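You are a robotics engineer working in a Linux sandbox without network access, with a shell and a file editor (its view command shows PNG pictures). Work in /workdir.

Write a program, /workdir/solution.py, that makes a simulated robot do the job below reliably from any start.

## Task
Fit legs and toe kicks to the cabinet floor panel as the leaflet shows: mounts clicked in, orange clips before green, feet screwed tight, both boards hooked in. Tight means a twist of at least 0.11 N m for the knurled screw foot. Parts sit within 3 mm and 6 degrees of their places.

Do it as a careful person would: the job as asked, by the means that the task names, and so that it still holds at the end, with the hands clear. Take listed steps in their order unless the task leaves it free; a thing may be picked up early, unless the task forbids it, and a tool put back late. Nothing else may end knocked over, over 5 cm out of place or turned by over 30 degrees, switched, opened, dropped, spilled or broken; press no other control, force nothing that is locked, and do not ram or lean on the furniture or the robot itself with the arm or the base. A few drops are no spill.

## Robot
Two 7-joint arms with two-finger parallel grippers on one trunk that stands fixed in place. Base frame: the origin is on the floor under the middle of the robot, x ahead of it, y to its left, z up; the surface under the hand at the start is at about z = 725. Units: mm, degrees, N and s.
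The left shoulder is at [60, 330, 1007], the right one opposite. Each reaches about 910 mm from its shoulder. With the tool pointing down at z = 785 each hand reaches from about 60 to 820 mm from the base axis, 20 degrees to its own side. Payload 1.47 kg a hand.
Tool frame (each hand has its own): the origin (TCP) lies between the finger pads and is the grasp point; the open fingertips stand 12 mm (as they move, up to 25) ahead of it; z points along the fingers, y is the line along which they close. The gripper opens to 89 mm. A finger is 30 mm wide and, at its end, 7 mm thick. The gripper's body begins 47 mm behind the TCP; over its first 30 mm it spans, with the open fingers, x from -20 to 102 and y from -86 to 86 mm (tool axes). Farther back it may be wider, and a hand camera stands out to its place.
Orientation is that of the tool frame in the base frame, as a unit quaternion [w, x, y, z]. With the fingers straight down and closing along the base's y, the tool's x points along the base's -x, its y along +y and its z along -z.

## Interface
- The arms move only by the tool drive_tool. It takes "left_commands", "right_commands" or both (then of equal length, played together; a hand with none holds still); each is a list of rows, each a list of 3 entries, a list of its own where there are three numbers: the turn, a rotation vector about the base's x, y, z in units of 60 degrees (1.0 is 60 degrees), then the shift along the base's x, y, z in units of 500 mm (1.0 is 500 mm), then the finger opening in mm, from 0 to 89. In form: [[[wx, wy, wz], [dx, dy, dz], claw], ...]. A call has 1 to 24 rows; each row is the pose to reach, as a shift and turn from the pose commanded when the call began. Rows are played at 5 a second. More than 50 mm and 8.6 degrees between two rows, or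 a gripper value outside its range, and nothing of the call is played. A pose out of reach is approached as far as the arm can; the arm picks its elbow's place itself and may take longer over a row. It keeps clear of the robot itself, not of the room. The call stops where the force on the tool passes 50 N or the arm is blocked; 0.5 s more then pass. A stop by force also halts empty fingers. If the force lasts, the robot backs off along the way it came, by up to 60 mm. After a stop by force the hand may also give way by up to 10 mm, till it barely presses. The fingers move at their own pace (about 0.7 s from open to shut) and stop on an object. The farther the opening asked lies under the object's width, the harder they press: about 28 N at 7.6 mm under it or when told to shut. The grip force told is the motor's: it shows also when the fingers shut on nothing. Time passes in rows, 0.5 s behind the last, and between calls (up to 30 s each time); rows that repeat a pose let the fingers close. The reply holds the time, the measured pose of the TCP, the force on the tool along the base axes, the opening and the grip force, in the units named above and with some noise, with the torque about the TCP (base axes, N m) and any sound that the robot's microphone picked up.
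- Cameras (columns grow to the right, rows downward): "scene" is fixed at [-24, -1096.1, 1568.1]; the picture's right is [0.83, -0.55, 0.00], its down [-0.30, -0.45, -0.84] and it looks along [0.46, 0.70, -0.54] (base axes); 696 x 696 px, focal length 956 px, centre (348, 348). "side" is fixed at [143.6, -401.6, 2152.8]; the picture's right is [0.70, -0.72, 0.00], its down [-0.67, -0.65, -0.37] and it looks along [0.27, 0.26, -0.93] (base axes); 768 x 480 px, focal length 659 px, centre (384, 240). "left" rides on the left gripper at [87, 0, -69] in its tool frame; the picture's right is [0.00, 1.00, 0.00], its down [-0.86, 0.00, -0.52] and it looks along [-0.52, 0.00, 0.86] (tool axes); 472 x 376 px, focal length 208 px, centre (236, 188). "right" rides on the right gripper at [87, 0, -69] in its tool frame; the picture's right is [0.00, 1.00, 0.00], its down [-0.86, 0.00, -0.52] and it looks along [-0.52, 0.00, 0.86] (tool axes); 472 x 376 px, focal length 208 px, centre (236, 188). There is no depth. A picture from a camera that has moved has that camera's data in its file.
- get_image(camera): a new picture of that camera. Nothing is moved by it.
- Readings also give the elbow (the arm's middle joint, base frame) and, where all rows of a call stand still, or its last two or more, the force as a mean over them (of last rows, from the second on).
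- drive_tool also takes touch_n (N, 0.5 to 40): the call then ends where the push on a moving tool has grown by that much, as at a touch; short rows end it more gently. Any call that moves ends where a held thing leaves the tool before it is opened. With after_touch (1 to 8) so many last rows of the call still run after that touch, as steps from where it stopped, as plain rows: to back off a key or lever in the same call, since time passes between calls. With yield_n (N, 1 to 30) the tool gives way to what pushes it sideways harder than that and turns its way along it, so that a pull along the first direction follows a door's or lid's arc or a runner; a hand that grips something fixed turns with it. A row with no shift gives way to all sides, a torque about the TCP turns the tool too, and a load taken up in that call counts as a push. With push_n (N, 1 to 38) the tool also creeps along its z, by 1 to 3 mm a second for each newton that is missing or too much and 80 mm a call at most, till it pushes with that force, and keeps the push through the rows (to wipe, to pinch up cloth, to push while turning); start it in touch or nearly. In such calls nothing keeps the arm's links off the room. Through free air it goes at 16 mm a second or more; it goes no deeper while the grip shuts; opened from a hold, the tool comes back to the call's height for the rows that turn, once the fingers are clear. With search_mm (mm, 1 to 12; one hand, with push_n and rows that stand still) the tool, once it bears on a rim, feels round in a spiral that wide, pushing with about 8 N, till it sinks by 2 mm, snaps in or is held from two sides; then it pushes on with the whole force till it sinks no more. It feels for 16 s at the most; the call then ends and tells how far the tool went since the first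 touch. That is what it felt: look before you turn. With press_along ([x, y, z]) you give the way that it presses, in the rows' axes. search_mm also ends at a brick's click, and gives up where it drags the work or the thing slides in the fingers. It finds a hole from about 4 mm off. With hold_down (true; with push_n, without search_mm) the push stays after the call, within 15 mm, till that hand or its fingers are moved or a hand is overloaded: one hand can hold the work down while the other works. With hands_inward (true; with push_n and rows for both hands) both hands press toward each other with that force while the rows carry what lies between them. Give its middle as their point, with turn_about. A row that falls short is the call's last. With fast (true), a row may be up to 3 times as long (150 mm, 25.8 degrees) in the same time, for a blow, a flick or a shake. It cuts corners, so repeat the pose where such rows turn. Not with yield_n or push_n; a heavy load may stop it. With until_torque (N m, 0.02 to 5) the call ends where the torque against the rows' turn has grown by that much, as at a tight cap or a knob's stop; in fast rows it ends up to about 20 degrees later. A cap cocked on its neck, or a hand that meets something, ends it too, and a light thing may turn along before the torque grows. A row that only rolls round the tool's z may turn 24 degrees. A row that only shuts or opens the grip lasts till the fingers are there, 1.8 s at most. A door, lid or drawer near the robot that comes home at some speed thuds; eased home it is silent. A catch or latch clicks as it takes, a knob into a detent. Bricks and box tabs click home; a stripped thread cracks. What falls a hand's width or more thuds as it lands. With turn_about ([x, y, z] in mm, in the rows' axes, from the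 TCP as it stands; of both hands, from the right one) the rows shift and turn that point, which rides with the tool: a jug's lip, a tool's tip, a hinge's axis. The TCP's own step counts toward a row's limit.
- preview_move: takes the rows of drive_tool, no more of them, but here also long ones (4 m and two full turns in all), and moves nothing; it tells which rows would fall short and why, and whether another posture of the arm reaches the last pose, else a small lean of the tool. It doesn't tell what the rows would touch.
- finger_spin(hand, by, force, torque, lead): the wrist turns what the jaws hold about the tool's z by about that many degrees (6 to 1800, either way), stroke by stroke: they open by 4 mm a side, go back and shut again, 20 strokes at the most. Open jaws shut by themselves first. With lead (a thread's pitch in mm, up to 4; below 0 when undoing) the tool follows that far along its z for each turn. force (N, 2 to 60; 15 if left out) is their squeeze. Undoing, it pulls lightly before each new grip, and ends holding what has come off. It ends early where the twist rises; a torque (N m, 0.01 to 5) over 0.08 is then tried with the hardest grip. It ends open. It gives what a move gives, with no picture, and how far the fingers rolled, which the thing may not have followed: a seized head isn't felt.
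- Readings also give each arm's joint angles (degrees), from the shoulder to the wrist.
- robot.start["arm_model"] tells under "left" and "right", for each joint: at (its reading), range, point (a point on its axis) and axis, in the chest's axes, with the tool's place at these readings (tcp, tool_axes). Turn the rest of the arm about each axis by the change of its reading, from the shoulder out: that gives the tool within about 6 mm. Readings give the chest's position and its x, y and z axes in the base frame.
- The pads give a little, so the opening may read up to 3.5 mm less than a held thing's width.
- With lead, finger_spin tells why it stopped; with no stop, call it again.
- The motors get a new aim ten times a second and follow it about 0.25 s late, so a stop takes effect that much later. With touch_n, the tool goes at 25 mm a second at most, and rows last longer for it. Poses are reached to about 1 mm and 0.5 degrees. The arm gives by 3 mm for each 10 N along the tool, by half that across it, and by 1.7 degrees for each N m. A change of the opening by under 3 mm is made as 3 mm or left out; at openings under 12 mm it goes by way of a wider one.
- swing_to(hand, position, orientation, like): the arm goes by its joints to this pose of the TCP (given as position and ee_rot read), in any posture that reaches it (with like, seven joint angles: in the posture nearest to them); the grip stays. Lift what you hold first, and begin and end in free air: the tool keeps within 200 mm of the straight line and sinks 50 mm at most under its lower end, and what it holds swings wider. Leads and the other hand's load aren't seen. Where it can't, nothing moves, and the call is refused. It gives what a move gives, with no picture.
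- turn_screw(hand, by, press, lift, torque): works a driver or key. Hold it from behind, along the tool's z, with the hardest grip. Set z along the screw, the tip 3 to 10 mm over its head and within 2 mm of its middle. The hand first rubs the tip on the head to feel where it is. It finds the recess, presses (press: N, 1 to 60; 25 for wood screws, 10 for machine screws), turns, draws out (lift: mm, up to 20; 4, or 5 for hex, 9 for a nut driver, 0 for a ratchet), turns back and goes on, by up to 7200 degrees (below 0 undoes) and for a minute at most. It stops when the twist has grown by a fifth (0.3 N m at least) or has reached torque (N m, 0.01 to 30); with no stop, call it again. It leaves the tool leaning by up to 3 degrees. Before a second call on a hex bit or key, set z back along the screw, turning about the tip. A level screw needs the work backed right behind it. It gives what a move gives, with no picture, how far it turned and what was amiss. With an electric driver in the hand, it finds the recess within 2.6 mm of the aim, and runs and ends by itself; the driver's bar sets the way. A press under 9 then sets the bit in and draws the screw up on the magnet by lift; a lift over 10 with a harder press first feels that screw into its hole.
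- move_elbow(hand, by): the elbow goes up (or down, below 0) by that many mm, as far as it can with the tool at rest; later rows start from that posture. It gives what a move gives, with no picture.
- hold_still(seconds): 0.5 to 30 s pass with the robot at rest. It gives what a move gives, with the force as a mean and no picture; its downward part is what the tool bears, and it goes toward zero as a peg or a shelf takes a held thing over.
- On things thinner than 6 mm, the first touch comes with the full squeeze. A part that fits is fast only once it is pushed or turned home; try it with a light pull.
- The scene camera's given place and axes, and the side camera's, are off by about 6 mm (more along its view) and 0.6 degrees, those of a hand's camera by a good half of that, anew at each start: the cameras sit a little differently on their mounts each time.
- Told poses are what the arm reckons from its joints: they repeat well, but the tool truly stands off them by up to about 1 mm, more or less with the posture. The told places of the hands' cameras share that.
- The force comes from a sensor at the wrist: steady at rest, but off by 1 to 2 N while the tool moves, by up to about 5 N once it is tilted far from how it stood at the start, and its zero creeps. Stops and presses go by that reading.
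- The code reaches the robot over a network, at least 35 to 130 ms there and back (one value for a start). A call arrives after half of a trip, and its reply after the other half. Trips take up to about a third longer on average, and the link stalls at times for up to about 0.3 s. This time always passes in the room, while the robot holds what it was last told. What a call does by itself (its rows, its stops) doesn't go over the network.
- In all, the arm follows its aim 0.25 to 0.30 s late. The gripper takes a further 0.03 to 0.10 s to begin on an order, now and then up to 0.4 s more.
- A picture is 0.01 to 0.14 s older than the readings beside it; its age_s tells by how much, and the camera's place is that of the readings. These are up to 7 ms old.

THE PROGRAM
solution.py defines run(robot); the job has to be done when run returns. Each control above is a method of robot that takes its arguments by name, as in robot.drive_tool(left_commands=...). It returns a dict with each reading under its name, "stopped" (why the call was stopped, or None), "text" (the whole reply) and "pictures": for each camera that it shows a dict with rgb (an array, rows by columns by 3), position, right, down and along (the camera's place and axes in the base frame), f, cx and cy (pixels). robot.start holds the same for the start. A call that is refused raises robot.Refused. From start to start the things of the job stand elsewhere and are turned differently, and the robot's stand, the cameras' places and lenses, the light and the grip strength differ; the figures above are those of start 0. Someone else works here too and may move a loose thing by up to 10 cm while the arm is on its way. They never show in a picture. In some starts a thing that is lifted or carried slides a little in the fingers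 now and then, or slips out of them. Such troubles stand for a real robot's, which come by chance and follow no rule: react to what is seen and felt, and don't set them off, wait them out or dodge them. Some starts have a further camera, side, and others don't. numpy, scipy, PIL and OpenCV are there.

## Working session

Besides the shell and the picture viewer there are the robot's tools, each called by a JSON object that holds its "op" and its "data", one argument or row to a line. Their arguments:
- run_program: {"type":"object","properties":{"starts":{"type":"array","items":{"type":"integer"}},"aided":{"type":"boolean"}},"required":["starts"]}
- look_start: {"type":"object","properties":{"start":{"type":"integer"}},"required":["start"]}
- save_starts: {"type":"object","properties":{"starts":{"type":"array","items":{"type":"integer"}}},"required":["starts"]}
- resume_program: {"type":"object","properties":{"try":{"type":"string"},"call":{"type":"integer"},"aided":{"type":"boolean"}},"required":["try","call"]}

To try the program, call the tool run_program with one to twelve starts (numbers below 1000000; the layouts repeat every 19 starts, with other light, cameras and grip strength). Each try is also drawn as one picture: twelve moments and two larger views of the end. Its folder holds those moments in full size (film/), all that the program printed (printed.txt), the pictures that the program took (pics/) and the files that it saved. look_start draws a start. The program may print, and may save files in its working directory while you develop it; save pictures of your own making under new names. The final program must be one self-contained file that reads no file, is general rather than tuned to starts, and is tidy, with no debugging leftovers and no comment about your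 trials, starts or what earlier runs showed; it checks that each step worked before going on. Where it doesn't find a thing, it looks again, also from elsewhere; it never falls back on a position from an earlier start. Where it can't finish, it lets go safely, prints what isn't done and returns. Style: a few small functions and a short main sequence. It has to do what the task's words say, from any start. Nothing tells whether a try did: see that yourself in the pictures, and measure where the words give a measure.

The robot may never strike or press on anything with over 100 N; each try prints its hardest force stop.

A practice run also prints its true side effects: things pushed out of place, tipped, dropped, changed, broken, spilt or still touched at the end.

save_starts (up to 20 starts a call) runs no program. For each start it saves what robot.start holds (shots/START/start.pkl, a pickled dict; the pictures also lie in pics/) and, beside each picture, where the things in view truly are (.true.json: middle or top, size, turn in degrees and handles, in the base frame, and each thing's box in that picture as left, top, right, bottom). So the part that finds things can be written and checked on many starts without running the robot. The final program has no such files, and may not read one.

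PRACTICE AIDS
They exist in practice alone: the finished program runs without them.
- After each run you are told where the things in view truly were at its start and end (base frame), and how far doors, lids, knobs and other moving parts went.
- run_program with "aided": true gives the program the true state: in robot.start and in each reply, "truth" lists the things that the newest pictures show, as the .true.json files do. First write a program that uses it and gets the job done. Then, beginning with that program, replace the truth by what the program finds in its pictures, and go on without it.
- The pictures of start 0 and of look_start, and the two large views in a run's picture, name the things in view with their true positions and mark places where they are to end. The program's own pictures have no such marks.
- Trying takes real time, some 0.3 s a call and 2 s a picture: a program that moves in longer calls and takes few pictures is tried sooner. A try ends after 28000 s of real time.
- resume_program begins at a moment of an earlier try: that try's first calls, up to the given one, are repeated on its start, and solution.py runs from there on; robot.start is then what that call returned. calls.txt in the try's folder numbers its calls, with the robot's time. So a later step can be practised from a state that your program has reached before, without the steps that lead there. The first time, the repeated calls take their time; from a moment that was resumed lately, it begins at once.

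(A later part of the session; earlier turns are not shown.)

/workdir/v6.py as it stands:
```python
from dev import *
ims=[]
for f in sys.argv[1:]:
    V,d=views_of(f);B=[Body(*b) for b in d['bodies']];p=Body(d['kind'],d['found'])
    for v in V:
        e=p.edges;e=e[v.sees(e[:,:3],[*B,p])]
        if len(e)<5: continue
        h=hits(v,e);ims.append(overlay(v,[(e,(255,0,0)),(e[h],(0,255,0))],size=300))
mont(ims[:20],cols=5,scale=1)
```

{"op": "run_program", "data": {
  "starts": [200,201,202,203,204,205,206,207,208,209]
}}

```text
start 200: the program ran to its end; ended at 2223 s after 1543 calls; force stops 0; side effects: none; picture: runs/026_start200/film.png
truly, at the start (base frame, mm): square cabinet leg middle [769.0, -45.0, 772.0], turned -82.0 degrees; square cabinet leg middle [671.0, 198.0, 772.0], turned 78.0 degrees; square cabinet leg middle [527.0, 126.0, 772.0], turned 118.0 degrees; square cabinet leg middle [803.0, 159.0, 772.0], turned 39.0 degrees; orange kick clip middle [679.0, -331.0, 732.0], turned -98.0 degrees; orange kick clip middle [570.0, -582.0, 732.0], turned -84.0 degrees; green kick clip middle [744.0, -545.0, 732.0], turned -34.0 degrees; green kick clip middle [775.0, -457.0, 732.0], turned 102.0 degrees; long toe kick middle [546.0, 322.0, 779.0], turned -179.0 degrees; short toe kick middle [576.0, -470.0, 779.0], turned 1.0 degrees; black leg mount middle [451.0, 143.0, 740.0], turned -161.0 degrees; knurled screw foot middle [416.0, -104.0, 743.0], turned 96.0 degrees; black leg mount middle [433.0, 256.0, 740.0], turned 85.0 degrees; knurled screw foot middle [465.0, -358.0, 743.0], turned -168.0 degrees; black leg mount middle [638.0, 98.0, 740.0], turned 172.0 degrees; knurled screw foot middle [563.0, -371.0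, 743.0], turned -1.0 degrees
truly, at the end (base frame, mm): square cabinet leg middle [661.0, -10.0, 793.0], turned -90.0 degrees; square cabinet leg middle [521.0, -190.0, 793.0], turned 0.0 degrees; square cabinet leg middle [661.0, -191.0, 793.0], turned 90.0 degrees; square cabinet leg middle [522.0, -10.0, 793.0], turned 90.0 degrees; orange kick clip middle [510.0, -10.0, 774.0], turned -90.0 degrees; orange kick clip middle [509.0, -190.0, 774.0], turned -90.0 degrees; green kick clip middle [662.0, -202.0, 774.0], turned 0.0 degrees; green kick clip middle [521.0, -202.0, 788.0], turned 0.0 degrees; long toe kick middle [546.0, 322.0, 779.0], turned -179.0 degrees; short toe kick middle [576.0, -470.0, 779.0], turned 1.0 degrees; black leg mount middle [661.0, -190.0, 752.0], turned 180.0 degrees; knurled screw foot middle [661.0, -191.0, 851.0], turned 97.0 degrees; black leg mount middle [521.0, -10.0, 752.0], turned 180.0 degrees; knurled screw foot middle [522.0, -10.0, 851.0], turned -88.0 degrees; black leg mount middle [521.0, -190.0, 752.0], turned 90.0 degrees; knurled screw foot middle [661.0, -10.0, 851.0], turned 29.0 degrees
! a orange clip slipped out of the fingers 350
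! a orange clip slipped out of the fingers 483
! a foot slipped out of the fingers 905
! a foot slipped out of the fingers 1208
! a foot slipped out of the fingers 1436

start 201: the program ran to its end; ended at 1868 s after 1320 calls; force stops 0; side effects: none; picture: runs/026_start201/film.png
truly, at the start (base frame, mm): square cabinet leg middle [706.0, 205.0, 772.0], turned 78.0 degrees; square cabinet leg middle [765.0, -16.0, 772.0], turned 68.0 degrees; square cabinet leg middle [789.0, 158.0, 772.0], turned -136.0 degrees; square cabinet leg middle [868.0, 176.0, 772.0], turned -29.0 degrees; orange kick clip middle [638.0, -240.0, 732.0], turned -82.0 degrees; orange kick clip middle [874.0, -411.0, 732.0], turned -30.0 degrees; green kick clip middle [734.0, -268.0, 732.0], turned 135.0 degrees; green kick clip middle [758.0, -351.0, 732.0], turned -92.0 degrees; long toe kick middle [674.0, 343.0, 779.0], turned 165.0 degrees; short toe kick middle [617.0, -439.0, 779.0], turned 14.0 degrees; black leg mount middle [450.0, 170.0, 740.0], turned -111.0 degrees; knurled screw foot middle [497.0, -258.0, 743.0], turned -148.0 degrees; black leg mount middle [441.0, 276.0, 740.0], turned -113.0 degrees; knurled screw foot middle [448.0, -374.0, 743.0], turned 84.0 degrees; black leg mount middle [625.0, 195.0, 740.0], turned 154.0 degrees; knurled screw foot middle [637.0, -344.0, 743.0], turned 101.0 degrees
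truly, at the end (base frame, mm): square cabinet leg middle [661.0, -140.0, 793.0], turned 90.0 degrees; square cabinet leg middle [661.0, 39.0, 793.0], turned 90.0 degrees; square cabinet leg middle [521.0, -141.0, 793.0], turned 180.0 degrees; square cabinet leg middle [521.0, 39.0, 793.0], turned 0.0 degrees; orange kick clip middle [509.0, 39.0, 774.0], turned 90.0 degrees; orange kick clip middle [509.0, -141.0, 774.0], turned -90.0 degrees; green kick clip middle [662.0, -152.0, 774.0], turned 180.0 degrees; green kick clip middle [521.0, -153.0, 788.0], turned 0.0 degrees; long toe kick middle [674.0, 343.0, 779.0], turned 165.0 degrees; short toe kick middle [511.0, 215.0, 775.0], turned 45.0 degrees; black leg mount middle [661.0, -141.0, 752.0], turned 180.0 degrees; knurled screw foot middle [521.0, -141.0, 851.0], turned -41.0 degrees; black leg mount middle [521.0, 40.0, 752.0], turned -90.0 degrees; knurled screw foot middle [661.0, -140.0, 851.0], turned 115.0 degrees; black leg mount middle [661.0, 39.0, 752.0], turned 180.0 degrees; knurled screw foot middle [661.0, 39.0, 851.0], turned -108.0 degrees
! a orange clip slipped out of the fingers 336
! a green clip slipped out of the fingers 551
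! a foot slipped out of the fingers 691
! a foot slipped out of the fingers 905
! a foot slipped out of the fingers 1044

start 202: the program ran to its end; ended at 4417 s after 3380 calls; force stops 0; side effects: none; picture: runs/026_start202/film.png
truly, at the start (base frame, mm): square cabinet leg middle [813.0, 250.0, 772.0], turned 3.0 degrees; square cabinet leg middle [618.0, 248.0, 772.0], turned -113.0 degrees; square cabinet leg middle [502.0, 197.0, 772.0], turned -18.0 degrees; square cabinet leg middle [753.0, 2.0, 772.0], turned 78.0 degrees; orange kick clip middle [672.0, -258.0, 732.0], turned 55.0 degrees; orange kick clip middle [765.0, -110.0, 732.0], turned 176.0 degrees; green kick clip middle [561.0, -561.0, 732.0], turned -78.0 degrees; green kick clip middle [760.0, -316.0, 732.0], turned -91.0 degrees; long toe kick middle [710.0, 307.0, 775.0], turned 0.0 degrees; short toe kick middle [628.0, -414.0, 779.0], turned 5.0 degrees; black leg mount middle [469.0, 370.0, 740.0], turned 69.0 degrees; knurled screw foot middle [439.0, -282.0, 743.0], turned 79.0 degrees; black leg mount middle [568.0, 410.0, 740.0], turned -104.0 degrees; knurled screw foot middle [452.0, -425.0, 743.0], turned -48.0 degrees; black leg mount middle [700.0, 240.0, 740.0], turned 0.0 degrees; knurled screw foot middle [649.0, -339.0, 743.0], turned 103.0 degrees
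truly, at the end (base frame, mm): square cabinet leg middle [517.0, 41.0, 793.0], turned -1.0 degrees; square cabinet leg middle [515.0, -139.0, 793.0], turned 179.0 degrees; square cabinet leg middle [654.0, -141.0, 793.0], turned -91.0 degrees; square cabinet leg middle [657.0, 38.0, 793.0], turned 89.0 degrees; orange kick clip middle [505.0, 41.0, 774.0], turned 89.0 degrees; orange kick clip middle [502.0, -139.0, 774.0], turned -91.0 degrees; green kick clip middle [515.0, -152.0, 788.0], turned -1.0 degrees; green kick clip middle [654.0, -153.0, 774.0], turned -1.0 degrees; long toe kick middle [710.0, 307.0, 775.0], turned 0.0 degrees; short toe kick middle [628.0, -414.0, 779.0], turned 5.0 degrees; black leg mount middle [654.0, -141.0, 752.0], turned -91.0 degrees; knurled screw foot middle [608.0, 25.0, 761.0], turned 82.0 degrees; black leg mount middle [658.0, 39.0, 752.0], turned 179.0 degrees; knurled screw foot middle [654.0, -141.0, 851.0], turned -22.0 degrees; black leg mount middle [518.0, 41.0, 752.0], turned -91.0 degrees; knurled screw foot middle [517.0, 41.0, 851.0], turned 73.0 degrees
! the mount would not go in 163
! a orange clip slipped out of the fingers 576
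! a green clip slipped out of the fingers 765
! a foot slipped out of the fingers 1036
! a foot slipped out of the fingers 1165
! no foot can be reached 1293
! the part is not in the fingers 1749
! no foot can be reached 1953
! no foot can be reached 2283
! no foot can be reached 2358
! no foot can be reached 2431
! no foot can be reached 2504
! no foot can be reached 2577
! no foot can be reached 2650
! no foot can be reached 2723
! no foot can be reached 2796
! no foot can be reached 2869
! no foot can be reached 2942
! no foot can be reached 3015
! no foot can be reached 3088
! no foot can be reached 3161
! no foot can be reached 3234
! no foot can be reached 3307
! no foot can be reached 3380
<run_path>.Mishap: a foot could not be fitted

start 203: the program ran to its end; ended at 3336 s after 2644 calls; force stops 0; side effects: none; picture: runs/026_start203/film.png
truly, at the start (base frame, mm): square cabinet leg middle [922.0, 261.0, 772.0], turned 95.0 degrees; square cabinet leg middle [779.0, 226.0, 772.0], turned 28.0 degrees; square cabinet leg middle [546.0, 318.0, 772.0], turned -39.0 degrees; square cabinet leg middle [652.0, 308.0, 772.0], turned -97.0 degrees; orange kick clip middle [656.0, -223.0, 732.0], turned -85.0 degrees; orange kick clip middle [497.0, -446.0, 732.0], turned 100.0 degrees; green kick clip middle [694.0, -298.0, 732.0], turned 72.0 degrees; green kick clip middle [793.0, -292.0, 732.0], turned -94.0 degrees; long toe kick middle [640.0, 377.0, 779.0], turned -180.0 degrees; short toe kick middle [647.0, -377.0, 779.0], turned 0.0 degrees; black leg mount middle [463.0, 73.0, 740.0], turned -168.0 degrees; knurled screw foot middle [461.0, -122.0, 743.0], turned 91.0 degrees; black leg mount middle [472.0, 301.0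, 740.0], turned -19.0 degrees; knurled screw foot middle [619.0, -487.0, 743.0], turned -114.0 degrees; black leg mount middle [576.0, 249.0, 740.0], turned -85.0 degrees; knurled screw foot middle [467.0, -269.0, 743.0], turned -23.0 degrees
truly, at the end (base frame, mm): square cabinet leg middle [571.0, 90.0, 793.0], turned 90.0 degrees; square cabinet leg middle [712.0, 90.0, 793.0], turned 0.0 degrees; square cabinet leg middle [712.0, -90.0, 793.0], turned -90.0 degrees; square cabinet leg middle [572.0, -90.0, 793.0], turned -180.0 degrees; orange kick clip middle [559.0, 90.0, 774.0], turned -90.0 degrees; orange kick clip middle [559.0, -90.0, 774.0], turned -90.0 degrees; green kick clip middle [572.0, -102.0, 788.0], turned 0.0 degrees; green kick clip middle [712.0, -103.0, 774.0], turned 0.0 degrees; long toe kick middle [640.0, 377.0, 779.0], turned -180.0 degrees; short toe kick middle [647.0, -377.0, 779.0], turned 0.0 degrees; black leg mount middle [712.0, -90.0, 752.0], turned -180.0 degrees; knurled screw foot middle [636.0, 37.0, 761.0], turned 92.0 degrees; black leg mount middle [572.0, -90.0, 752.0], turned 0.0 degrees; knurled screw foot middle [585.0, 43.0, 763.0], turned -136.0 degrees; black leg mount middle [571.0, 90.0, 752.0], turned 0.0 degrees; knurled screw foot middle [712.0, 90.0, 851.0], turned 6.0 degrees
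! a mount has been moved 142
! a orange clip slipped out of the fingers 423
! the orange clip would not go in 693
! a green clip slipped out of the fingers 836
! a foot slipped out of the fingers 978
! a foot slipped out of the fingers 1116
! no foot can be reached 1247
! no foot can be reached 1342
! no foot can be reached 1435
! no foot can be reached 1528
! no foot can be reached 1621
! no foot can be reached 1714
! no foot can be reached 1807
! no foot can be reached 1900
! no foot can be reached 1993
! no foot can be reached 2086
! no foot can be reached 2179
! no foot can be reached 2272
! no foot can be reached 2365
! no foot can be reached 2458
! no foot can be reached 2551
! no foot can be reached 2644
<run_path>.Mishap: a foot could not be fitted

start 204: the program ran to its end; ended at 3809 s after 2992 calls; force stops 0; side effects: none; picture: runs/026_start204/film.png
truly, at the start (base frame, mm): square cabinet leg middle [458.0, 178.0, 772.0], turned -86.0 degrees; square cabinet leg middle [724.0, 205.0, 772.0], turned -24.0 degrees; square cabinet leg middle [768.0, 70.0, 772.0], turned -173.0 degrees; square cabinet leg middle [804.0, 197.0, 772.0], turned -72.0 degrees; orange kick clip middle [702.0, -558.0, 732.0], turned 127.0 degrees; orange kick clip middle [811.0, -422.0, 732.0], turned 102.0 degrees; green kick clip middle [756.0, -306.0, 732.0], turned -100.0 degrees; green kick clip middle [670.0, -304.0, 732.0], turned -101.0 degrees; long toe kick middle [555.0, 355.0, 775.0], turned 175.0 degrees; short toe kick middle [599.0, -475.0, 779.0], turned -2.0 degrees; black leg mount middle [422.0, 101.0, 740.0], turned 117.0 degrees; knurled screw foot middle [483.0, -318.0, 743.0], turned -121.0 degrees; black leg mount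 middle [460.0, 284.0, 740.0], turned 180.0 degrees; knurled screw foot middle [488.0, -406.0, 743.0], turned -20.0 degrees; black leg mount middle [515.0, 103.0, 740.0], turned -119.0 degrees; knurled screw foot middle [680.0, -399.0, 743.0], turned 153.0 degrees
truly, at the end (base frame, mm): square cabinet leg middle [661.0, -190.0, 793.0], turned 180.0 degrees; square cabinet leg middle [520.0, -190.0, 793.0], turned -90.0 degrees; square cabinet leg middle [660.0, -10.0, 793.0], turned 180.0 degrees; square cabinet leg middle [520.0, -10.0, 793.0], turned -90.0 degrees; orange kick clip middle [507.0, -10.0, 774.0], turned -90.0 degrees; orange kick clip middle [507.0, -190.0, 774.0], turned -90.0 degrees; green kick clip middle [519.0, -202.0, 788.0], turned 0.0 degrees; green kick clip middle [661.0, -203.0, 774.0], turned 0.0 degrees; long toe kick middle [555.0, 355.0, 775.0], turned 175.0 degrees; short toe kick middle [599.0, -475.0, 779.0], turned -2.0 degrees; black leg mount middle [660.0, -190.0, 752.0], turned 0.0 degrees; knurled screw foot middle [660.0, -10.0, 851.0], turned -106.0 degrees; black leg mount middle [520.0, -10.0, 752.0], turned -90.0 degrees; knurled screw foot middle [520.0, -10.0, 851.0], turned -50.0 degrees; black leg mount middle [520.0, -190.0, 752.0], turned 180.0 degrees; knurled screw foot middle [512.0, -112.0, 761.0], turned -163.0 degrees
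! the panel has been moved 96
! the mount would not go in 286
! the mount would not go in 453
! a orange clip slipped out of the fingers 750
! a green clip slipped out of the fingers 985
! a foot slipped out of the fingers 1223
! a foot slipped out of the fingers 1351
! a foot has been moved 1454
! no foot can be reached 1582
! no foot can be reached 1676
! no foot can be reached 1770
! no foot can be reached 1864
! no foot can be reached 1958
! no foot can be reached 2052
! no foot can be reached 2146
! no foot can be reached 2240
! no foot can be reached 2334
! no foot can be reached 2428
! no foot can be reached 2522
! no foot can be reached 2616
! no foot can be reached 2710
! no foot can be reached 2804
! no foot can be reached 2898
! no foot can be reached 2992
<run_path>.Mishap: a foot could not be fitted

start 205: the program ran to its end; ended at 3223 s after 2480 calls; force stops 0; side effects: none; picture: runs/026_start205/film.png
truly, at the start (base frame, mm): square cabinet leg middle [568.0, 127.0, 772.0], turned -59.0 degrees; square cabinet leg middle [773.0, 23.0, 772.0], turned -128.0 degrees; square cabinet leg middle [637.0, 106.0, 772.0], turned -79.0 degrees; square cabinet leg middle [736.0, 203.0, 772.0], turned -129.0 degrees; orange kick clip middle [645.0, -304.0, 732.0], turned -118.0 degrees; orange kick clip middle [627.0, -400.0, 732.0], turned -100.0 degrees; green kick clip middle [767.0, -214.0, 732.0], turned 170.0 degrees; green kick clip middle [769.0, -395.0, 732.0], turned 107.0 degrees; long toe kick middle [682.0, 279.0, 779.0], turned -180.0 degrees; short toe kick middle [754.0, -481.0, 775.0], turned 171.0 degrees; black leg mount middle [448.0, 104.0, 740.0], turned -161.0 degrees; knurled screw foot middle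 [474.0, -315.0, 743.0], turned 74.0 degrees; black leg mount middle [473.0, 252.0, 740.0], turned -78.0 degrees; knurled screw foot middle [464.0, -403.0, 743.0], turned -13.0 degrees; black leg mount middle [733.0, 95.0, 740.0], turned 90.0 degrees; knurled screw foot middle [546.0, -335.0, 743.0], turned -95.0 degrees
truly, at the end (base frame, mm): square cabinet leg middle [661.0, -190.0, 793.0], turned -91.0 degrees; square cabinet leg middle [521.0, -11.0, 793.0], turned -90.0 degrees; square cabinet leg middle [521.0, -190.0, 793.0], turned -90.0 degrees; square cabinet leg middle [661.0, -10.0, 793.0], turned -90.0 degrees; orange kick clip middle [509.0, -10.0, 774.0], turned 90.0 degrees; orange kick clip middle [509.0, -190.0, 774.0], turned -90.0 degrees; green kick clip middle [661.0, -203.0, 774.0], turned 0.0 degrees; green kick clip middle [522.0, -202.0, 788.0], turned 0.0 degrees; long toe kick middle [682.0, 279.0, 779.0], turned -180.0 degrees; short toe kick middle [754.0, -481.0, 775.0], turned 171.0 degrees; black leg mount middle [661.0, -190.0, 752.0], turned 90.0 degrees; knurled screw foot middle [521.0, -11.0, 851.0], turned 104.0 degrees; black leg mount middle [661.0, -10.0, 752.0], turned -90.0 degrees; knurled screw foot middle [664.0, 218.0, 746.0], turned -91.0 degrees; black leg mount middle [521.0, -190.0, 752.0], turned 0.0 degrees; knurled screw foot middle [569.0, -75.0, 761.0], turned 80.0 degrees
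! a orange clip slipped out of the fingers 369
! a green clip slipped out of the fingers 531
! a foot slipped out of the fingers 689
! a foot slipped out of the fingers 820
! no foot can be reached 945
! no foot can be reached 1039
! no foot can be reached 1133
! no foot can be reached 1227
! no foot can be reached 1321
! no foot can be reached 1415
! no foot can be reached 1509
! no foot can be reached 1603
! no foot can be reached 1697
! no foot can be reached 1916
! no foot can be reached 2010
! no foot can be reached 2104
! no foot can be reached 2198
! no foot can be reached 2292
! no foot can be reached 2386
! no foot can be reached 2480
<run_path>.Mishap: a foot could not be fitted

start 206: the program ran to its end; ended at 3494 s after 2503 calls; force stops 0; side effects: plinth foot3 is still touched; picture: runs/026_start206/film.png
truly, at the start (base frame, mm): square cabinet leg middle [426.0, -157.0, 772.0], turned -143.0 degrees; square cabinet leg middle [839.0, 244.0, 772.0], turned 158.0 degrees; square cabinet leg middle [656.0, 339.0, 772.0], turned -129.0 degrees; square cabinet leg middle [549.0, 363.0, 772.0], turned -2.0 degrees; orange kick clip middle [644.0, -314.0, 732.0], turned -90.0 degrees; orange kick clip middle [452.0, -307.0, 732.0], turned -155.0 degrees; green kick clip middle [738.0, -315.0, 732.0], turned -90.0 degrees; green kick clip middle [758.0, -201.0, 732.0], turned 177.0 degrees; long toe kick middle [566.0, 272.0, 779.0], turned -179.0 degrees; short toe kick middle [739.0, -478.0, 775.0], turned -106.0 degrees; black leg mount middle [664.0, 153.0, 740.0], turned -25.0 degrees; knurled screw foot middle [640.0, -394.0, 743.0], turned 17.0 degrees; black leg mount middle [467.0, 155.0, 740.0], turned 19.0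 degrees; knurled screw foot middle [481.0, -417.0, 743.0], turned 100.0 degrees; black leg mount middle [569.0, 124.0, 740.0], turned -180.0 degrees; knurled screw foot middle [534.0, -296.0, 743.0], turned -162.0 degrees
truly, at the end (base frame, mm): square cabinet leg middle [661.0, -190.0, 793.0], turned -180.0 degrees; square cabinet leg middle [661.0, -10.0, 793.0], turned 180.0 degrees; square cabinet leg middle [521.0, -10.0, 793.0], turned -180.0 degrees; square cabinet leg middle [521.0, -190.0, 793.0], turned 180.0 degrees; orange kick clip middle [509.0, -10.0, 774.0], turned -90.0 degrees; orange kick clip middle [509.0, -189.0, 774.0], turned -90.0 degrees; green kick clip middle [662.0, -202.0, 774.0], turned 0.0 degrees; green kick clip middle [522.0, -203.0, 788.0], turned 180.0 degrees; long toe kick middle [566.0, 272.0, 779.0], turned -179.0 degrees; short toe kick middle [739.0, -478.0, 775.0], turned -106.0 degrees; black leg mount middle [521.0, -10.0, 752.0], turned 0.0 degrees; knurled screw foot middle [565.0, -54.0, 764.0], turned 24.0 degrees; black leg mount middle [661.0, -190.0, 752.0], turned 0.0 degrees; knurled screw foot middle [661.0, -10.0, 851.0], turned 130.0 degrees; black leg mount middle [661.0, -10.0, 752.0], turned 180.0 degrees; knurled screw foot middle [535.0, -297.0, 743.0], turned -163.0 degrees
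! a orange clip slipped out of the fingers 377
! a green clip slipped out of the fingers 548
! a foot slipped out of the fingers 660
! a foot slipped out of the fingers 811
! something lies in the way to a foot 918
! something lies in the way to a foot 1023
! something lies in the way to a foot 1151
! something lies in the way to a foot 1256
! something lies in the way to a foot 1384
! something lies in the way to a foot 1489
! something lies in the way to a foot 1594
! something lies in the way to a foot 1722
! something lies in the way to a foot 1827
! something lies in the way to a foot 1932
! something lies in the way to a foot 2037
! something lies in the way to a foot 2165
! something lies in the way to a foot 2270
! something lies in the way to a foot 2375
! something lies in the way to a foot 2503
<run_path>.Mishap: a foot could not be fitted

start 207: the program ran to its end; ended at 3526 s after 2563 calls; force stops 0; side effects: none; picture: runs/026_start207/film.png
truly, at the start (base frame, mm): square cabinet leg middle [583.0, 171.0, 772.0], turned 27.0 degrees; square cabinet leg middle [732.0, 240.0, 772.0], turned 157.0 degrees; square cabinet leg middle [765.0, 142.0, 772.0], turned 86.0 degrees; square cabinet leg middle [763.0, 341.0, 772.0], turned -104.0 degrees; orange kick clip middle [679.0, -415.0, 732.0], turned -92.0 degrees; orange kick clip middle [649.0, -256.0, 732.0], turned -67.0 degrees; green kick clip middle [750.0, -252.0, 732.0], turned -113.0 degrees; green kick clip middle [790.0, -427.0, 732.0], turned -148.0 degrees; long toe kick middle [547.0, 415.0, 775.0], turned 175.0 degrees; short toe kick middle [583.0, -523.0, 775.0], turned -8.0 degrees; black leg mount middle [447.0, 163.0, 740.0], turned 20.0 degrees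; knurled screw foot middle [420.0, -259.0, 743.0], turned -84.0 degrees; black leg mount middle [447.0, 242.0, 740.0], turned -172.0 degrees; knurled screw foot middle [445.0, -394.0, 743.0], turned -24.0 degrees; black leg mount middle [680.0, 153.0, 740.0], turned 154.0 degrees; knurled screw foot middle [546.0, -314.0, 743.0], turned -91.0 degrees
truly, at the end (base frame, mm): square cabinet leg middle [661.0, -140.0, 793.0], turned 0.0 degrees; square cabinet leg middle [521.0, -140.0, 793.0], turned 90.0 degrees; square cabinet leg middle [521.0, 40.0, 793.0], turned 90.0 degrees; square cabinet leg middle [660.0, 40.0, 793.0], turned -90.0 degrees; orange kick clip middle [508.0, 40.0, 774.0], turned 90.0 degrees; orange kick clip middle [509.0, -140.0, 774.0], turned -90.0 degrees; green kick clip middle [661.0, -152.0, 774.0], turned 0.0 degrees; green kick clip middle [521.0, -153.0, 788.0], turned 0.0 degrees; long toe kick middle [547.0, 415.0, 775.0], turned 175.0 degrees; short toe kick middle [583.0, -523.0, 775.0], turned -8.0 degrees; black leg mount middle [660.0, -140.0, 752.0], turned 0.0 degrees; knurled screw foot middle [564.0, -29.0, 761.0], turned 96.0 degrees; black leg mount middle [520.0, -140.0, 752.0], turned 90.0 degrees; knurled screw foot middle [521.0, 40.0, 851.0], turned 36.0 degrees; black leg mount middle [520.0, 40.0, 752.0], turned -90.0 degrees; knurled screw foot middle [661.0, -140.0, 851.0], turned 81.0 degrees
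! a mount slipped out of the fingers 182
! something lies in the way to a mount 246
! a orange clip slipped out of the fingers 468
! something lies in the way to a orange clip 660
! a orange clip slipped out of the fingers 783
! a foot slipped out of the fingers 984
! a foot slipped out of the fingers 1118
! no foot can be reached 1453
! no foot can be reached 1527
! no foot can be reached 1601
! no foot can be reached 1675
! no foot can be reached 1749
! no foot can be reached 1823
! no foot can be reached 1897
! no foot can be reached 1971
! no foot can be reached 2045
! no foot can be reached 2119
! no foot can be reached 2193
! no foot can be reached 2267
! no foot can be reached 2341
! no foot can be reached 2415
! no foot can be reached 2489
! no foot can be reached 2563
<run_path>.Mishap: a foot could not be fitted

start 208: the program ran to its end; ended at 3713 s after 3102 calls; force stops 0; side effects: none; picture: runs/026_start208/film.png
truly, at the start (base frame, mm): square cabinet leg middle [714.0, 192.0, 772.0], turned 145.0 degrees; square cabinet leg middle [468.0, 109.0, 772.0], turned 116.0 degrees; square cabinet leg middle [683.0, 332.0, 772.0], turned -171.0 degrees; square cabinet leg middle [779.0, 278.0, 772.0], turned -30.0 degrees; orange kick clip middle [569.0, -610.0, 732.0], turned 48.0 degrees; orange kick clip middle [693.0, -414.0, 732.0], turned 122.0 degrees; green kick clip middle [716.0, -309.0, 732.0], turned -1.0 degrees; green kick clip middle [876.0, -399.0, 732.0], turned 53.0 degrees; long toe kick middle [577.0, 272.0, 779.0], turned -179.0 degrees; short toe kick middle [598.0, -480.0, 779.0], turned 1.0 degrees; black leg mount middle [416.0, -44.0, 740.0], turned -164.0 degrees; knurled screw foot middle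 [428.0, -303.0, 743.0], turned -177.0 degrees; black leg mount middle [433.0, 193.0, 740.0], turned -88.0 degrees; knurled screw foot middle [461.0, -400.0, 743.0], turned 122.0 degrees; black leg mount middle [639.0, 172.0, 740.0], turned -18.0 degrees; knurled screw foot middle [500.0, -295.0, 743.0], turned -87.0 degrees
truly, at the end (base frame, mm): square cabinet leg middle [521.0, -189.0, 792.0], turned 90.0 degrees; square cabinet leg middle [661.0, -189.0, 793.0], turned 90.0 degrees; square cabinet leg middle [521.0, -10.0, 793.0], turned -90.0 degrees; square cabinet leg middle [661.0, -10.0, 793.0], turned 0.0 degrees; orange kick clip middle [508.0, -10.0, 774.0], turned -90.0 degrees; orange kick clip middle [509.0, -190.0, 774.0], turned -90.0 degrees; green kick clip middle [662.0, -202.0, 774.0], turned 0.0 degrees; green kick clip middle [522.0, -201.0, 788.0], turned 0.0 degrees; long toe kick middle [577.0, 272.0, 779.0], turned -179.0 degrees; short toe kick middle [598.0, -480.0, 779.0], turned 1.0 degrees; black leg mount middle [661.0, -190.0, 752.0], turned -180.0 degrees; knurled screw foot middle [547.0, -130.0, 761.0], turned -159.0 degrees; black leg mount middle [521.0, -10.0, 752.0], turned -90.0 degrees; knurled screw foot middle [521.0, -10.0, 851.0], turned -174.0 degrees; black leg mount middle [661.0, -10.0, 752.0], turned 90.0 degrees; knurled screw foot middle [650.0, -403.0, 746.0], turned -9.0 degrees
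! a mount slipped out of the fingers 155
! a orange clip slipped out of the fingers 429
! a green clip slipped out of the fingers 773
! a foot slipped out of the fingers 1035
! a foot slipped out of the fingers 1166
! no foot can be reached 1261
! no foot can be reached 1460
! no foot can be reached 1659
! no foot can be reached 1753
! no foot can be reached 1847
! no foot can be reached 1941
! no foot can be reached 2140
! no foot can be reached 2339
! no foot can be reached 2433
! no foot can be reached 2527
! no foot can be reached 2726
! no foot can be reached 2820
! no foot can be reached 2914
! no foot can be reached 3008
! no foot can be reached 3102
<run_path>.Mishap: a foot could not be fitted

start 209: the program ran to its end; ended at 2385 s after 1762 calls; force stops 0; side effects: none; picture: runs/026_start209/film.png
truly, at the start (base frame, mm): square cabinet leg middle [727.0, 229.0, 772.0], turned 150.0 degrees; square cabinet leg middle [503.0, 386.0, 772.0], turned -172.0 degrees; square cabinet leg middle [711.0, 158.0, 772.0], turned 152.0 degrees; square cabinet leg middle [565.0, 416.0, 772.0], turned 135.0 degrees; orange kick clip middle [440.0, -322.0, 732.0], turned -39.0 degrees; orange kick clip middle [762.0, -151.0, 732.0], turned 0.0 degrees; green kick clip middle [662.0, -524.0, 732.0], turned -114.0 degrees; green kick clip middle [825.0, -358.0, 732.0], turned -117.0 degrees; long toe kick middle [582.0, 324.0, 779.0], turned 179.0 degrees; short toe kick middle [639.0, -416.0, 779.0], turned -1.0 degrees; black leg mount middle [468.0, 143.0, 740.0], turned -180.0 degrees; knurled screw foot middle [434.0, -450.0, 743.0], turned -24.0 degrees; black leg mount middle [443.0, 253.0, 740.0], turned 177.0 degrees; knurled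 screw foot middle [560.0, -500.0, 743.0], turned 175.0 degrees; black leg mount middle [539.0, 152.0, 740.0], turned -90.0 degrees; knurled screw foot middle [665.0, -268.0, 743.0], turned -106.0 degrees
truly, at the end (base frame, mm): square cabinet leg middle [661.0, -140.0, 793.0], turned 90.0 degrees; square cabinet leg middle [660.0, 39.0, 793.0], turned -90.0 degrees; square cabinet leg middle [521.0, -141.0, 793.0], turned 90.0 degrees; square cabinet leg middle [520.0, 39.0, 793.0], turned 90.0 degrees; orange kick clip middle [507.0, 39.0, 774.0], turned -90.0 degrees; orange kick clip middle [509.0, -141.0, 774.0], turned -90.0 degrees; green kick clip middle [661.0, -152.0, 774.0], turned 0.0 degrees; green kick clip middle [522.0, -153.0, 788.0], turned 0.0 degrees; long toe kick middle [582.0, 324.0, 779.0], turned 179.0 degrees; short toe kick middle [639.0, -416.0, 779.0], turned -1.0 degrees; black leg mount middle [661.0, -140.0, 752.0], turned 90.0 degrees; knurled screw foot middle [660.0, 39.0, 851.0], turned 37.0 degrees; black leg mount middle [660.0, 40.0, 752.0], turned -90.0 degrees; knurled screw foot middle [566.0, 166.0, 743.0], turned -10.0 degrees; black leg mount middle [521.0, -141.0, 752.0], turned -180.0 degrees; knurled screw foot middle [680.0, -280.0, 743.0], turned -136.0 degrees
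! a orange clip slipped out of the fingers 351
! a orange clip slipped out of the fingers 480
! the orange clip would not go in 751
! a foot slipped out of the fingers 933
! a foot slipped out of the fingers 1074
! nothing bears the foot 1224
! the right hand was held up 1722
! the right hand was held up 1729
! it found no way there; nothing moved 1731
! it found no way there; nothing moved 1733
! it found no way there; nothing moved 1735
! it found no way there; nothing moved 1737
! it found no way there; nothing moved 1739
! it found no way there; nothing moved 1741
! it found no way there; nothing moved 1743
! it found no way there; nothing moved 1745
! it found no way there; nothing moved 1747
! it found no way there; nothing moved 1749
! it found no way there; nothing moved 1751
<run_path>.Mishap: a foot could not be fitted
```

```bash
cd /workdir && for r in 200 201 202 203 204 205 206 207 208 209; do echo "== $r"; grep -E "DROP|STRAY|MISHAP|MOVE|SETDOWN" runs/026_start$r/log.txt | awk '/DROP foot/{f=1} f' | grep -v "no foot can" | awk '{k=$3 $4 $5 $6 $7; if (seen[k]++<2) print}' | cut -c1-125 | head -17; done
```

```text
== 200
 903 1372.2 DROP foot [645.2 -33.5 851.1  30.4   0.1]
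 905 1374.5 MISHAP a foot slipped out of the fingers
 980 1459.5 STRAY foot [645. -34.] [ 623.9  -94.1  781.5 -178.7  178.4] [624. -95. 764.] 0.71
 983 1473.2 MOVE 12 foot [ 623.9  -94.1  781.5 -178.7  178.4] left 150 47 None 23.9
1004 1509.2 SETDOWN 32.1 90
1080 1591.9 STRAY foot [625. 115.] [598.9 122.2 738.1 -16.8  66.6] [614. 115. 745.] 0.7
1081 1591.9 MOVE 12 foot [598.9 122.2 738.1 -16.8  66.6] left 50 47 None 0.6
1101 1644.2 SETDOWN -0.8 0
1157 1692.5 MOVE 12 foot [ 561.9 -370.6  725.    -0.     0. ] right 0 47 30 0.0
1189 1763.3 MOVE 13 foot [622.9 115.3 725.   -0.    0. ] left 0 47 330 0.0
1206 1788.2 DROP foot [563.9  17.9 832.2 -20.3   0.2]
1208 1790.4 MISHAP a foot slipped out of the fingers
1282 1871.6 STRAY foot [564.  17.] [ 553.3   16.5  756.2 -152.5   66.7] [568.  23. 763.] 0.68
1285 1887.3 MOVE 13 foot [ 553.3   16.5  756.2 -152.5   66.7] right 70 47 None 4.8
1302 1915.1 SETDOWN -1.0 10
1361 1993.0 MOVE 13 foot [459.2 112.7 725.    0.    0. ] left 0 47 0 0.0
1390 2033.4 MOVE 14 foot [ 415.7 -104.3  725.     0.     0. ] right 0 47 0 0.0
== 201
 689 1005.5 DROP foot [632.7  20.9 845.1  30.1   0.2]
 691 1007.8 MISHAP a foot slipped out of the fingers
 767 1094.9 STRAY foot [633.  21.] [ 641.1    4.8  757.2 -141.    66.5] [627.  -4. 764.] 0.76
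 768 1094.9 MOVE 12 foot [ 641.1    4.8  757.2 -141.    66.5] left 60 47 None 3.2
 791 1156.5 SETDOWN 2.1 0
 848 1239.6 MOVE 12 foot [461.6 299.  725.   -0.    0. ] left 0 47 330 0.0
 883 1289.8 MOVE 13 foot [ 497.4 -257.7  725.    -0.     0. ] right 0 47 30 0.0
 903 1320.0 DROP foot [504.8   6.7 844.8  27.7   0.1]
 905 1322.2 MISHAP a foot slipped out of the fingers
 961 1368.1 MOVE 13 foot [ 522.5 -343.3  725.     0.     0. ] right 0 47 30 0.0
 994 1437.6 MOVE 14 foot [ 448.6 -373.   725.     0.     0. ] right 0 47 30 0.0
1024 1481.5 MOVE 15 foot [438.9 -75.8 725.    0.    0. ] right 10 47 0 0.6
1042 1510.5 DROP foot [ 495.8 -124.6  851.8    0.2    3.2]
1119 1584.7 STRAY foot [ 497. -124.] [ 415.5 -192.   754.4   55.7  136.8] [ 407. -201.  741.] 0.61
1122 1598.7 MOVE 15 foot [ 415.5 -192.   754.4   55.7  136.8] left 120 47 None 17.1
1139 1630.0 SETDOWN 1.2 70
1210 1704.9 STRAY foot [ 461. -266.] [ 429.1 -246.7  729.2  155.5   51.5] [ 441. -254.  740.] 0.58
== 202
1034 1529.2 DROP foot [633.6  52.3 850.9  29.5   0.1]
1036 1531.5 MISHAP a foot slipped out of the fingers
1110 1614.7 STRAY foot [633.  53.] [587.9  64.6 720.5  72.    2.2] [588.  64. 738.] 0.69
1113 1628.7 MOVE 12 foot [ 525.2 -290.5  725.     0.     0. ] right 10 47 30 0.6
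1143 1668.1 MOVE 13 foot [ 453.3 -424.8  725.    -0.     0. ] right 0 47 60 0.0
1163 1705.8 DROP foot [547.6   5.4 833.6  59.    0.1]
1165 1708.6 MISHAP a foot slipped out of the fingers
1241 1794.8 STRAY foot [588.  63.] [589.3  60.9 720.8 -45.8   5.4] [589.  62. 739.] 0.62
1261 1818.6 STRAY foot [548.   6.] [591.1  57.6 722.7 -71.5  12.6] [589.  61. 740.] 0.56
1264 1839.2 MOVE 13 foot [ 650.2 -338.3  725.     0.     0. ] right 0 47 330 0.3
1368 1970.9 STRAY foot [588.  63.] [589.7  60.  721.6 -62.8   7.4] [589.  62. 739.] 0.61
1388 1994.3 STRAY foot [589.  61.] [588.9  55.6 719.1 -89.9  15.5] [588.  60. 736.] 0.45
1492 2113.0 STRAY foot [588.  63.] [588.1  56.1 721.7 -52.5  14.5] [588.  61. 739.] 0.54
1512 2135.9 STRAY foot [601.  95.] [ 588.4   58.   716.2 -135.4   10.8] [588.  61. 734.] 0.45
1534 2166.1 STRAY foot [601. -50.] [559.2  38.  747.3 -25.1  50.8] [570.  29. 759.] 0.51
1556 2194.3 STRAY foot [456.  95.] [478.9   9.1 733.5  17.3  89.1] [461.  10. 734.] 0.42
1576 2217.0 STRAY foot [746.  95.] [775.1 107.7 730.2  -0.2  61.9] [791. 107. 739.] 0.47
== 203
 976 1432.4 DROP foot [694.1  76.1 851.5  30.1   0.4]
 978 1434.7 MISHAP a foot slipped out of the fingers
1052 1511.4 STRAY foot [695.  77.] [ 633.8   34.5  719.9 -135.2    3.5] [634.  35. 738.] 0.72
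1053 1511.4 MOVE 12 foot [ 466.1 -269.   725.    -0.     0. ] left 10 47 30 0.6
1088 1573.0 MOVE 13 foot [ 618.3 -486.9  725.    -0.     0. ] right 0 47 60 0.0
1114 1608.5 DROP foot [587.8  78.1 852.1  59.8   0.1]
1116 1610.7 MISHAP a foot slipped out of the fingers
1192 1695.6 STRAY foot [635.  36.] [636.6  35.  720.3 -17.1   2.4] [636.  35. 738.] 0.71
1212 1716.0 STRAY foot [588.  78.] [584.4  41.3 782.2 179.9 177.6] [585.  42. 764.] 0.67
1215 1734.9 MOVE 13 foot [ 579.6 -266.7  725.     0.     0. ] right 0 47 30 0.0
1322 1859.9 STRAY foot [635.  36.] [635.6  36.5 720.1 -98.7   2. ] [635.  36. 738.] 0.7
1342 1879.9 STRAY foot [585.  42.] [638.3  37.9 720.2  64.2   6. ] [637.  36. 738.] 0.62
1415 1964.1 STRAY foot [635.  35.] [635.8  36.8 719.8  73.7   2.2] [636.  36. 738.] 0.7
1435 1983.0 STRAY foot [636.  35.] [636.7  36.2 720.4   8.8   2.4] [636.  36. 738.] 0.68
1508 2067.4 STRAY foot [635.  36.] [635.7  35.4 720.3 -88.8   0.4] [636.  35. 738.] 0.72
1528 2088.0 STRAY foot [635.  36.] [636.1  37.  720.7  54.4   2.8] [636.  36. 739.] 0.7
1601 2173.3 STRAY foot [636.  36.] [636.   35.6 720.6  16.7   1.3] [636.  36. 739.] 0.7
== 204
1221 1744.1 DROP foot [642.9 -24.9 851.6  59.8   0. ]
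1223 1747.1 MISHAP a foot slipped out of the fingers
1298 1828.2 STRAY foot [644. -25.] [ 601.7  -73.5  720.5 -144.3    5.3] [602. -72. 738.] 0.7
1299 1828.2 MOVE 12 foot [462.9 112.5 725.   -0.    0. ] right 0 47 330 0.0
1329 1879.8 MOVE 13 foot [ 677.8 -399.2  725.    -0.     0. ] right 0 47 0 0.1
1349 1915.3 DROP foot [518.7 -33.  851.1  -0.1   0.1]
1351 1917.6 MISHAP a foot slipped out of the fingers
1426 1993.2 STRAY foot [603. -71.] [604.2 -70.2 720.4  28.3   3.4] [603. -70. 738.] 0.69
1446 2013.6 STRAY foot [519. -33.] [ 510.  -112.7  780.5   18.9  178.9] [ 510. -113.  762.] 0.68
1447 2013.6 MOVE 13 foot [ 510.  -112.7  780.5   18.9  178.9] right 160 47 None 25.1
1454 2036.1 MISHAP a foot has been moved
1529 2116.0 STRAY foot [602. -71.] [604.1 -71.1 720.1 -43.7   3.2] [603. -71. 738.] 0.69
1549 2138.1 STRAY foot [ 510. -113.] [ 511.2 -113.9  720.8  109.     1.8] [ 511. -114.  739.] 0.69
1550 2138.1 MOVE 13 foot [ 486.2 -406.5  725.    -0.     0. ] right 0 47 330 0.4
1656 2273.2 STRAY foot [602. -71.] [604.3 -70.8 720.4 -44.9   3.4] [603. -71. 738.] 0.68
1676 2296.9 STRAY foot [ 510. -114.] [ 511.  -114.6  720.9    8.1    2.4] [ 511. -114.  739.] 0.69
1750 2384.4 STRAY foot [602. -71.] [604.1 -70.2 720.6  54.7   3.4] [603. -71. 739.] 0.68
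== 205
 687 1060.8 DROP foot [633.  -32.3 844.5  30.    0.1]
 689 1063.1 MISHAP a foot slipped out of the fingers
 764 1153.5 STRAY foot [633. -33.] [ 566.6  -77.4  720.5 -125.1    5.2] [567. -76. 738.] 0.67
 765 1153.5 MOVE 12 foot [ 472.4 -500.1  725.     0.     0. ] right 0 47 60 0.0
 795 1216.4 MOVE 13 foot [ 462.8 -403.   725.     0.     0. ] right 0 47 60 0.0
 818 1256.7 DROP foot [546.9 -31.2 845.1  59.8   0.1]
 820 1259.0 MISHAP a foot slipped out of the fingers
 895 1345.2 STRAY foot [568. -75.] [569.6 -74.2 720.8  17.5   3.7] [569. -75. 739.] 0.68
 915 1372.1 STRAY foot [547. -31.] [569.4 -76.9 720.  -35.7   3.5] [569. -76. 738.] 0.71
 916 1372.1 MOVE 13 foot [ 473.4 -315.1  725.    -0.     0. ] right 0 47 30 0.0
1019 1506.6 STRAY foot [568. -75.] [570.  -74.9 720.6  35.8   3.9] [569. -75. 739.] 0.69
1039 1526.3 STRAY foot [568. -76.] [569.9 -74.3 720.6  91.7   4.4] [569. -75. 739.] 0.67
1113 1614.7 STRAY foot [568. -76.] [570.5 -75.2 720.   -0.4   4.9] [569. -75. 738.] 0.68
1133 1639.6 STRAY foot [568. -75.] [570.1 -71.8 719.8  -1.2   6.2] [569. -73. 738.] 0.65
1207 1732.2 STRAY foot [568. -75.] [570.2 -75.  720.6  35.9   4.3] [569. -75. 739.] 0.7
1227 1755.4 STRAY foot [568. -75.] [569.  -73.7 721.  -35.1   4.2] [568. -75. 739.] 0.69
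1301 1846.5 STRAY foot [568. -76.] [569.4 -73.8 720.8  80.6   4. ] [569. -75. 739.] 0.7
== 206
 658 1009.4 DROP foot [647.3 -17.3 852.2  60.3   0.3]
 660 1012.5 MISHAP a foot slipped out of the fingers
 736 1108.7 STRAY long board [565. 271.] [ 564.3  278.5  728.9 -179.     0.1] [564. 271. 779.] 0.86
 758 1136.5 STRAY foot [647. -16.] [ 585.6  -28.1  720.7 -150.3    5.5] [587. -27. 739.] 0.67
 759 1136.5 MOVE 12 foot [ 480.8 -418.6  725.    -0.     0. ] right 0 47 30 0.0
 789 1197.2 MOVE 13 foot [ 639.6 -394.2  725.    -0.     0. ] right 0 47 0 0.1
 809 1239.3 DROP foot [522.3 -43.7 846.2   0.    0.2]
 811 1241.6 MISHAP a foot slipped out of the fingers
 886 1327.6 STRAY foot [588. -26.] [554.9 -47.8 756.4 -43.2  66.4] [567. -59. 764.] 0.71
 906 1351.9 STRAY foot [523. -44.] [590.5 -29.3 721.8 -44.5   9.2] [589. -27. 740.] 0.65
 909 1377.9 MOVE 13 foot [554.9 -47.8 756.4 -43.2  66.4] left 60 47 None 2.9
 918 1396.0 MISHAP something lies in the way to a foot
 991 1483.9 STRAY foot [567. -59.] [554.3 -45.5 756.7 137.1  66.7] [566. -57. 764.] 0.75
1011 1510.2 STRAY foot [588. -26.] [589.9 -27.1 720.6 -89.5   4.7] [589. -26. 739.] 0.67
1014 1526.5 MOVE 13 foot [554.3 -45.5 756.7 137.1  66.7] left 60 47 None 4.2
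1023 1542.6 MISHAP something lies in the way to a foot
1097 1629.9 STRAY long board [565. 272.] [ 564.4  278.6  729.7 -178.9    0.2] [565. 271. 780.] 0.81
== 207
 982 1563.2 DROP foot [554.7  -1.4 825.1  30.    0.1]
 984 1565.6 MISHAP a foot slipped out of the fingers
1059 1645.3 STRAY foot [555.  -1.] [567.8 -37.  720.7 117.4   6. ] [566. -36. 739.] 0.67
1060 1645.3 MOVE 13 foot [ 445.1 -392.3  725.     0.     0. ] right 0 47 60 0.0
1096 1708.3 MOVE 14 foot [ 545.9 -312.7  725.    -0.     0. ] right 0 47 30 0.0
1116 1740.5 DROP foot [ 658.3 -163.8  851.7   30.3    0.2]
1118 1743.0 MISHAP a foot slipped out of the fingers
1193 1827.9 STRAY foot [565. -36.] [565.7 -28.1 720.7  -0.2   5.1] [564. -28. 739.] 0.69
1213 1854.5 STRAY foot [ 658. -164.] [ 662.7 -223.5  763.3   -0.1  178.1] [ 663. -224.  745.] 0.68
1214 1854.5 MOVE 14 foot [ 662.7 -223.5  763.3   -0.1  178.1] right 150 47 None 21.2
1231 1896.0 SETDOWN 8.0 90
1308 1982.7 STRAY foot [563. -28.] [564.7 -27.9 720.   55.4   2.9] [564. -28. 738.] 0.68
1328 2009.2 STRAY foot [ 681. -265.] [ 654.8 -268.2  738.7 -179.9   66.6] [ 671. -268.  746.] 0.75
1329 2009.2 MOVE 14 foot [ 654.8 -268.2  738.7 -179.9   66.6] right 60 47 None 0.6
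1346 2051.8 SETDOWN -0.4 0
1423 2143.2 STRAY foot [563. -28.] [565.4 -28.2 720.   45.6   3.8] [564. -28. 738.] 0.69
1424 2143.2 MOVE 14 foot [ 682.6 -265.   725.     0.     0. ] right 0 47 30 0.0
== 208
1033 1462.2 DROP foot [511.2 -55.2 838.2  27.8   0.1]
1035 1464.6 MISHAP a foot slipped out of the fingers
1110 1540.8 STRAY foot [511. -55.] [ 553.8 -136.6  722.4  -13.3   19.1] [ 550. -132.  739.] 0.61
1111 1540.8 MOVE 13 foot [ 462.1 -400.   725.    -0.     0. ] right 0 47 60 0.0
1144 1595.1 MOVE 14 foot [ 500.5 -294.7  725.    -0.     0. ] right 0 47 60 0.3
1164 1626.3 DROP foot [ 660.7 -224.1  840.2   60.1    0.1]
1166 1628.4 MISHAP a foot slipped out of the fingers
1241 1703.3 STRAY foot [ 550. -132.] [ 548.3 -128.9  720.4   -0.2    2.9] [ 548. -129.  738.] 0.69
1261 1724.6 STRAY foot [ 661. -224.] [ 582.1 -233.9  714.2  -88.6   70.4] [ 582. -251.  720.] 0.58
1335 1805.7 STRAY foot [ 547. -130.] [ 549.5 -129.7  720.5   64.1    4.3] [ 548. -130.  738.] 0.7
1355 1824.6 STRAY foot [ 582. -251.] [ 671.1 -212.7  723.3   51.5   26.7] [ 664. -210.  739.] 0.38
1460 1931.7 STRAY foot [ 547. -130.] [ 549.2 -130.3  720.5   -0.     4. ] [ 548. -130.  738.] 0.68
2035 2566.6 STRAY foot [ 547. -131.] [ 549.9 -133.8  717.1    0.4   10.3] [ 548. -131.  735.] 0.49
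2234 2769.8 STRAY foot [ 548. -130.] [ 550.9 -131.4  718.7  -81.2    8.2] [ 549. -130.  737.] 0.5
== 209
 931 1362.4 DROP foot [627.   14.  838.2  30.2   0.2]
 933 1364.8 MISHAP a foot slipped out of the fingers
1009 1451.3 STRAY foot [627.  14.] [563.  -28.7 720.4 152.6   3. ] [564. -28. 738.] 0.71
1012 1463.4 MOVE 12 foot [ 433.8 -448.8  725.    -0.     0. ] right 10 47 60 0.7
1049 1508.9 MOVE 13 foot [ 559.4 -498.6  725.    -0.     0. ] right 0 47 90 0.1
1072 1547.8 DROP foot [548.   -5.2 826.1  90.3   0. ]
1074 1550.5 MISHAP a foot slipped out of the fingers
1149 1628.7 STRAY foot [564. -27.] [567.5 -33.8 721.6  -0.2   5.5] [566. -33. 740.] 0.69
1169 1652.8 STRAY foot [548.  -5.] [565.8 -34.  721.2   0.    2.9] [565. -33. 739.] 0.7
1170 1652.8 MOVE 13 foot [ 545.2 -339.8  725.    -0.     0. ] right 0 47 330 0.2
1203 1705.5 MOVE 14 foot [564.6 -32.8 721.6  -0.2   0. ] right 0 47 300 2.2
1224 1739.0 MISHAP nothing bears the foot
1233 1750.6 SETDOWN -11.2 0
1307 1828.2 STRAY foot [565. -33.] [629.8  40.5 724.   16.5  33.9] [640.  40. 739.] 0.37
1327 1852.6 STRAY foot [ 679. -265.] [ 674.5 -264.   764.2  179.9  178.3] [ 675. -264.  746.] 0.71
1432 1962.7 STRAY foot [565. -33.] [640.1  46.9 714.1 -53.5  21.3] [645.  43. 731.] 0.36
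1452 1982.3 STRAY foot [605. -50.] [ 519.6 -121.9  723.5 -150.5   32.3] [ 521. -131.  739.] 0.34
```

```bash
cd /workdir && python3 v6.py runs/026_start202/stray1110.pkl runs/026_start203/stray1212.pkl runs/026_start206/stray0886.pkl runs/026_start208/stray1261.pkl; grep -nE "MISHAP|MOVE|STRAY|SETDOWN" runs/026_start209/log.txt | tail -22 | cut -c1-150 | head -12
```

```text
1218:1494 2030.0 STRAY foot [605.  95.] [613.  170.6 763.1 179.9 178.3] [613. 171. 745.] 0.75
1242:1495 2030.0 MOVE 14 foot [613.  170.6 763.1 179.9 178.3] left 150 47 None 20.8
1258:1512 2073.3 SETDOWN 12.2 90
1289:1587 2148.4 STRAY foot [ 675. -264.] [ 674.1 -263.5  763.8  162.4  178.3] [ 675. -263.  746.] 0.67
1297:1609 2175.2 STRAY foot [570. 165.] [545.4 175.1 738.5 -26.3  67.2] [561. 171. 745.] 0.7
1322:1610 2175.2 MOVE 14 foot [545.4 175.1 738.5 -26.3  67.2] left 50 47 None 0.6
1342:1630 2234.7 SETDOWN 1.0 0
1373:1705 2313.9 STRAY foot [ 675. -263.] [ 673.8 -263.7  764.2  179.9  177.9] [ 674. -264.  746.] 0.67
1398:1706 2313.9 MOVE 14 foot [ 673.8 -263.7  764.2  179.9  177.9] right 150 47 None 21.7
1413:1722 2351.9 MISHAP the right hand was held up
1419:1729 2362.7 MISHAP the right hand was held up
1421:1731 2364.7 MISHAP it found no way there; nothing moved
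```

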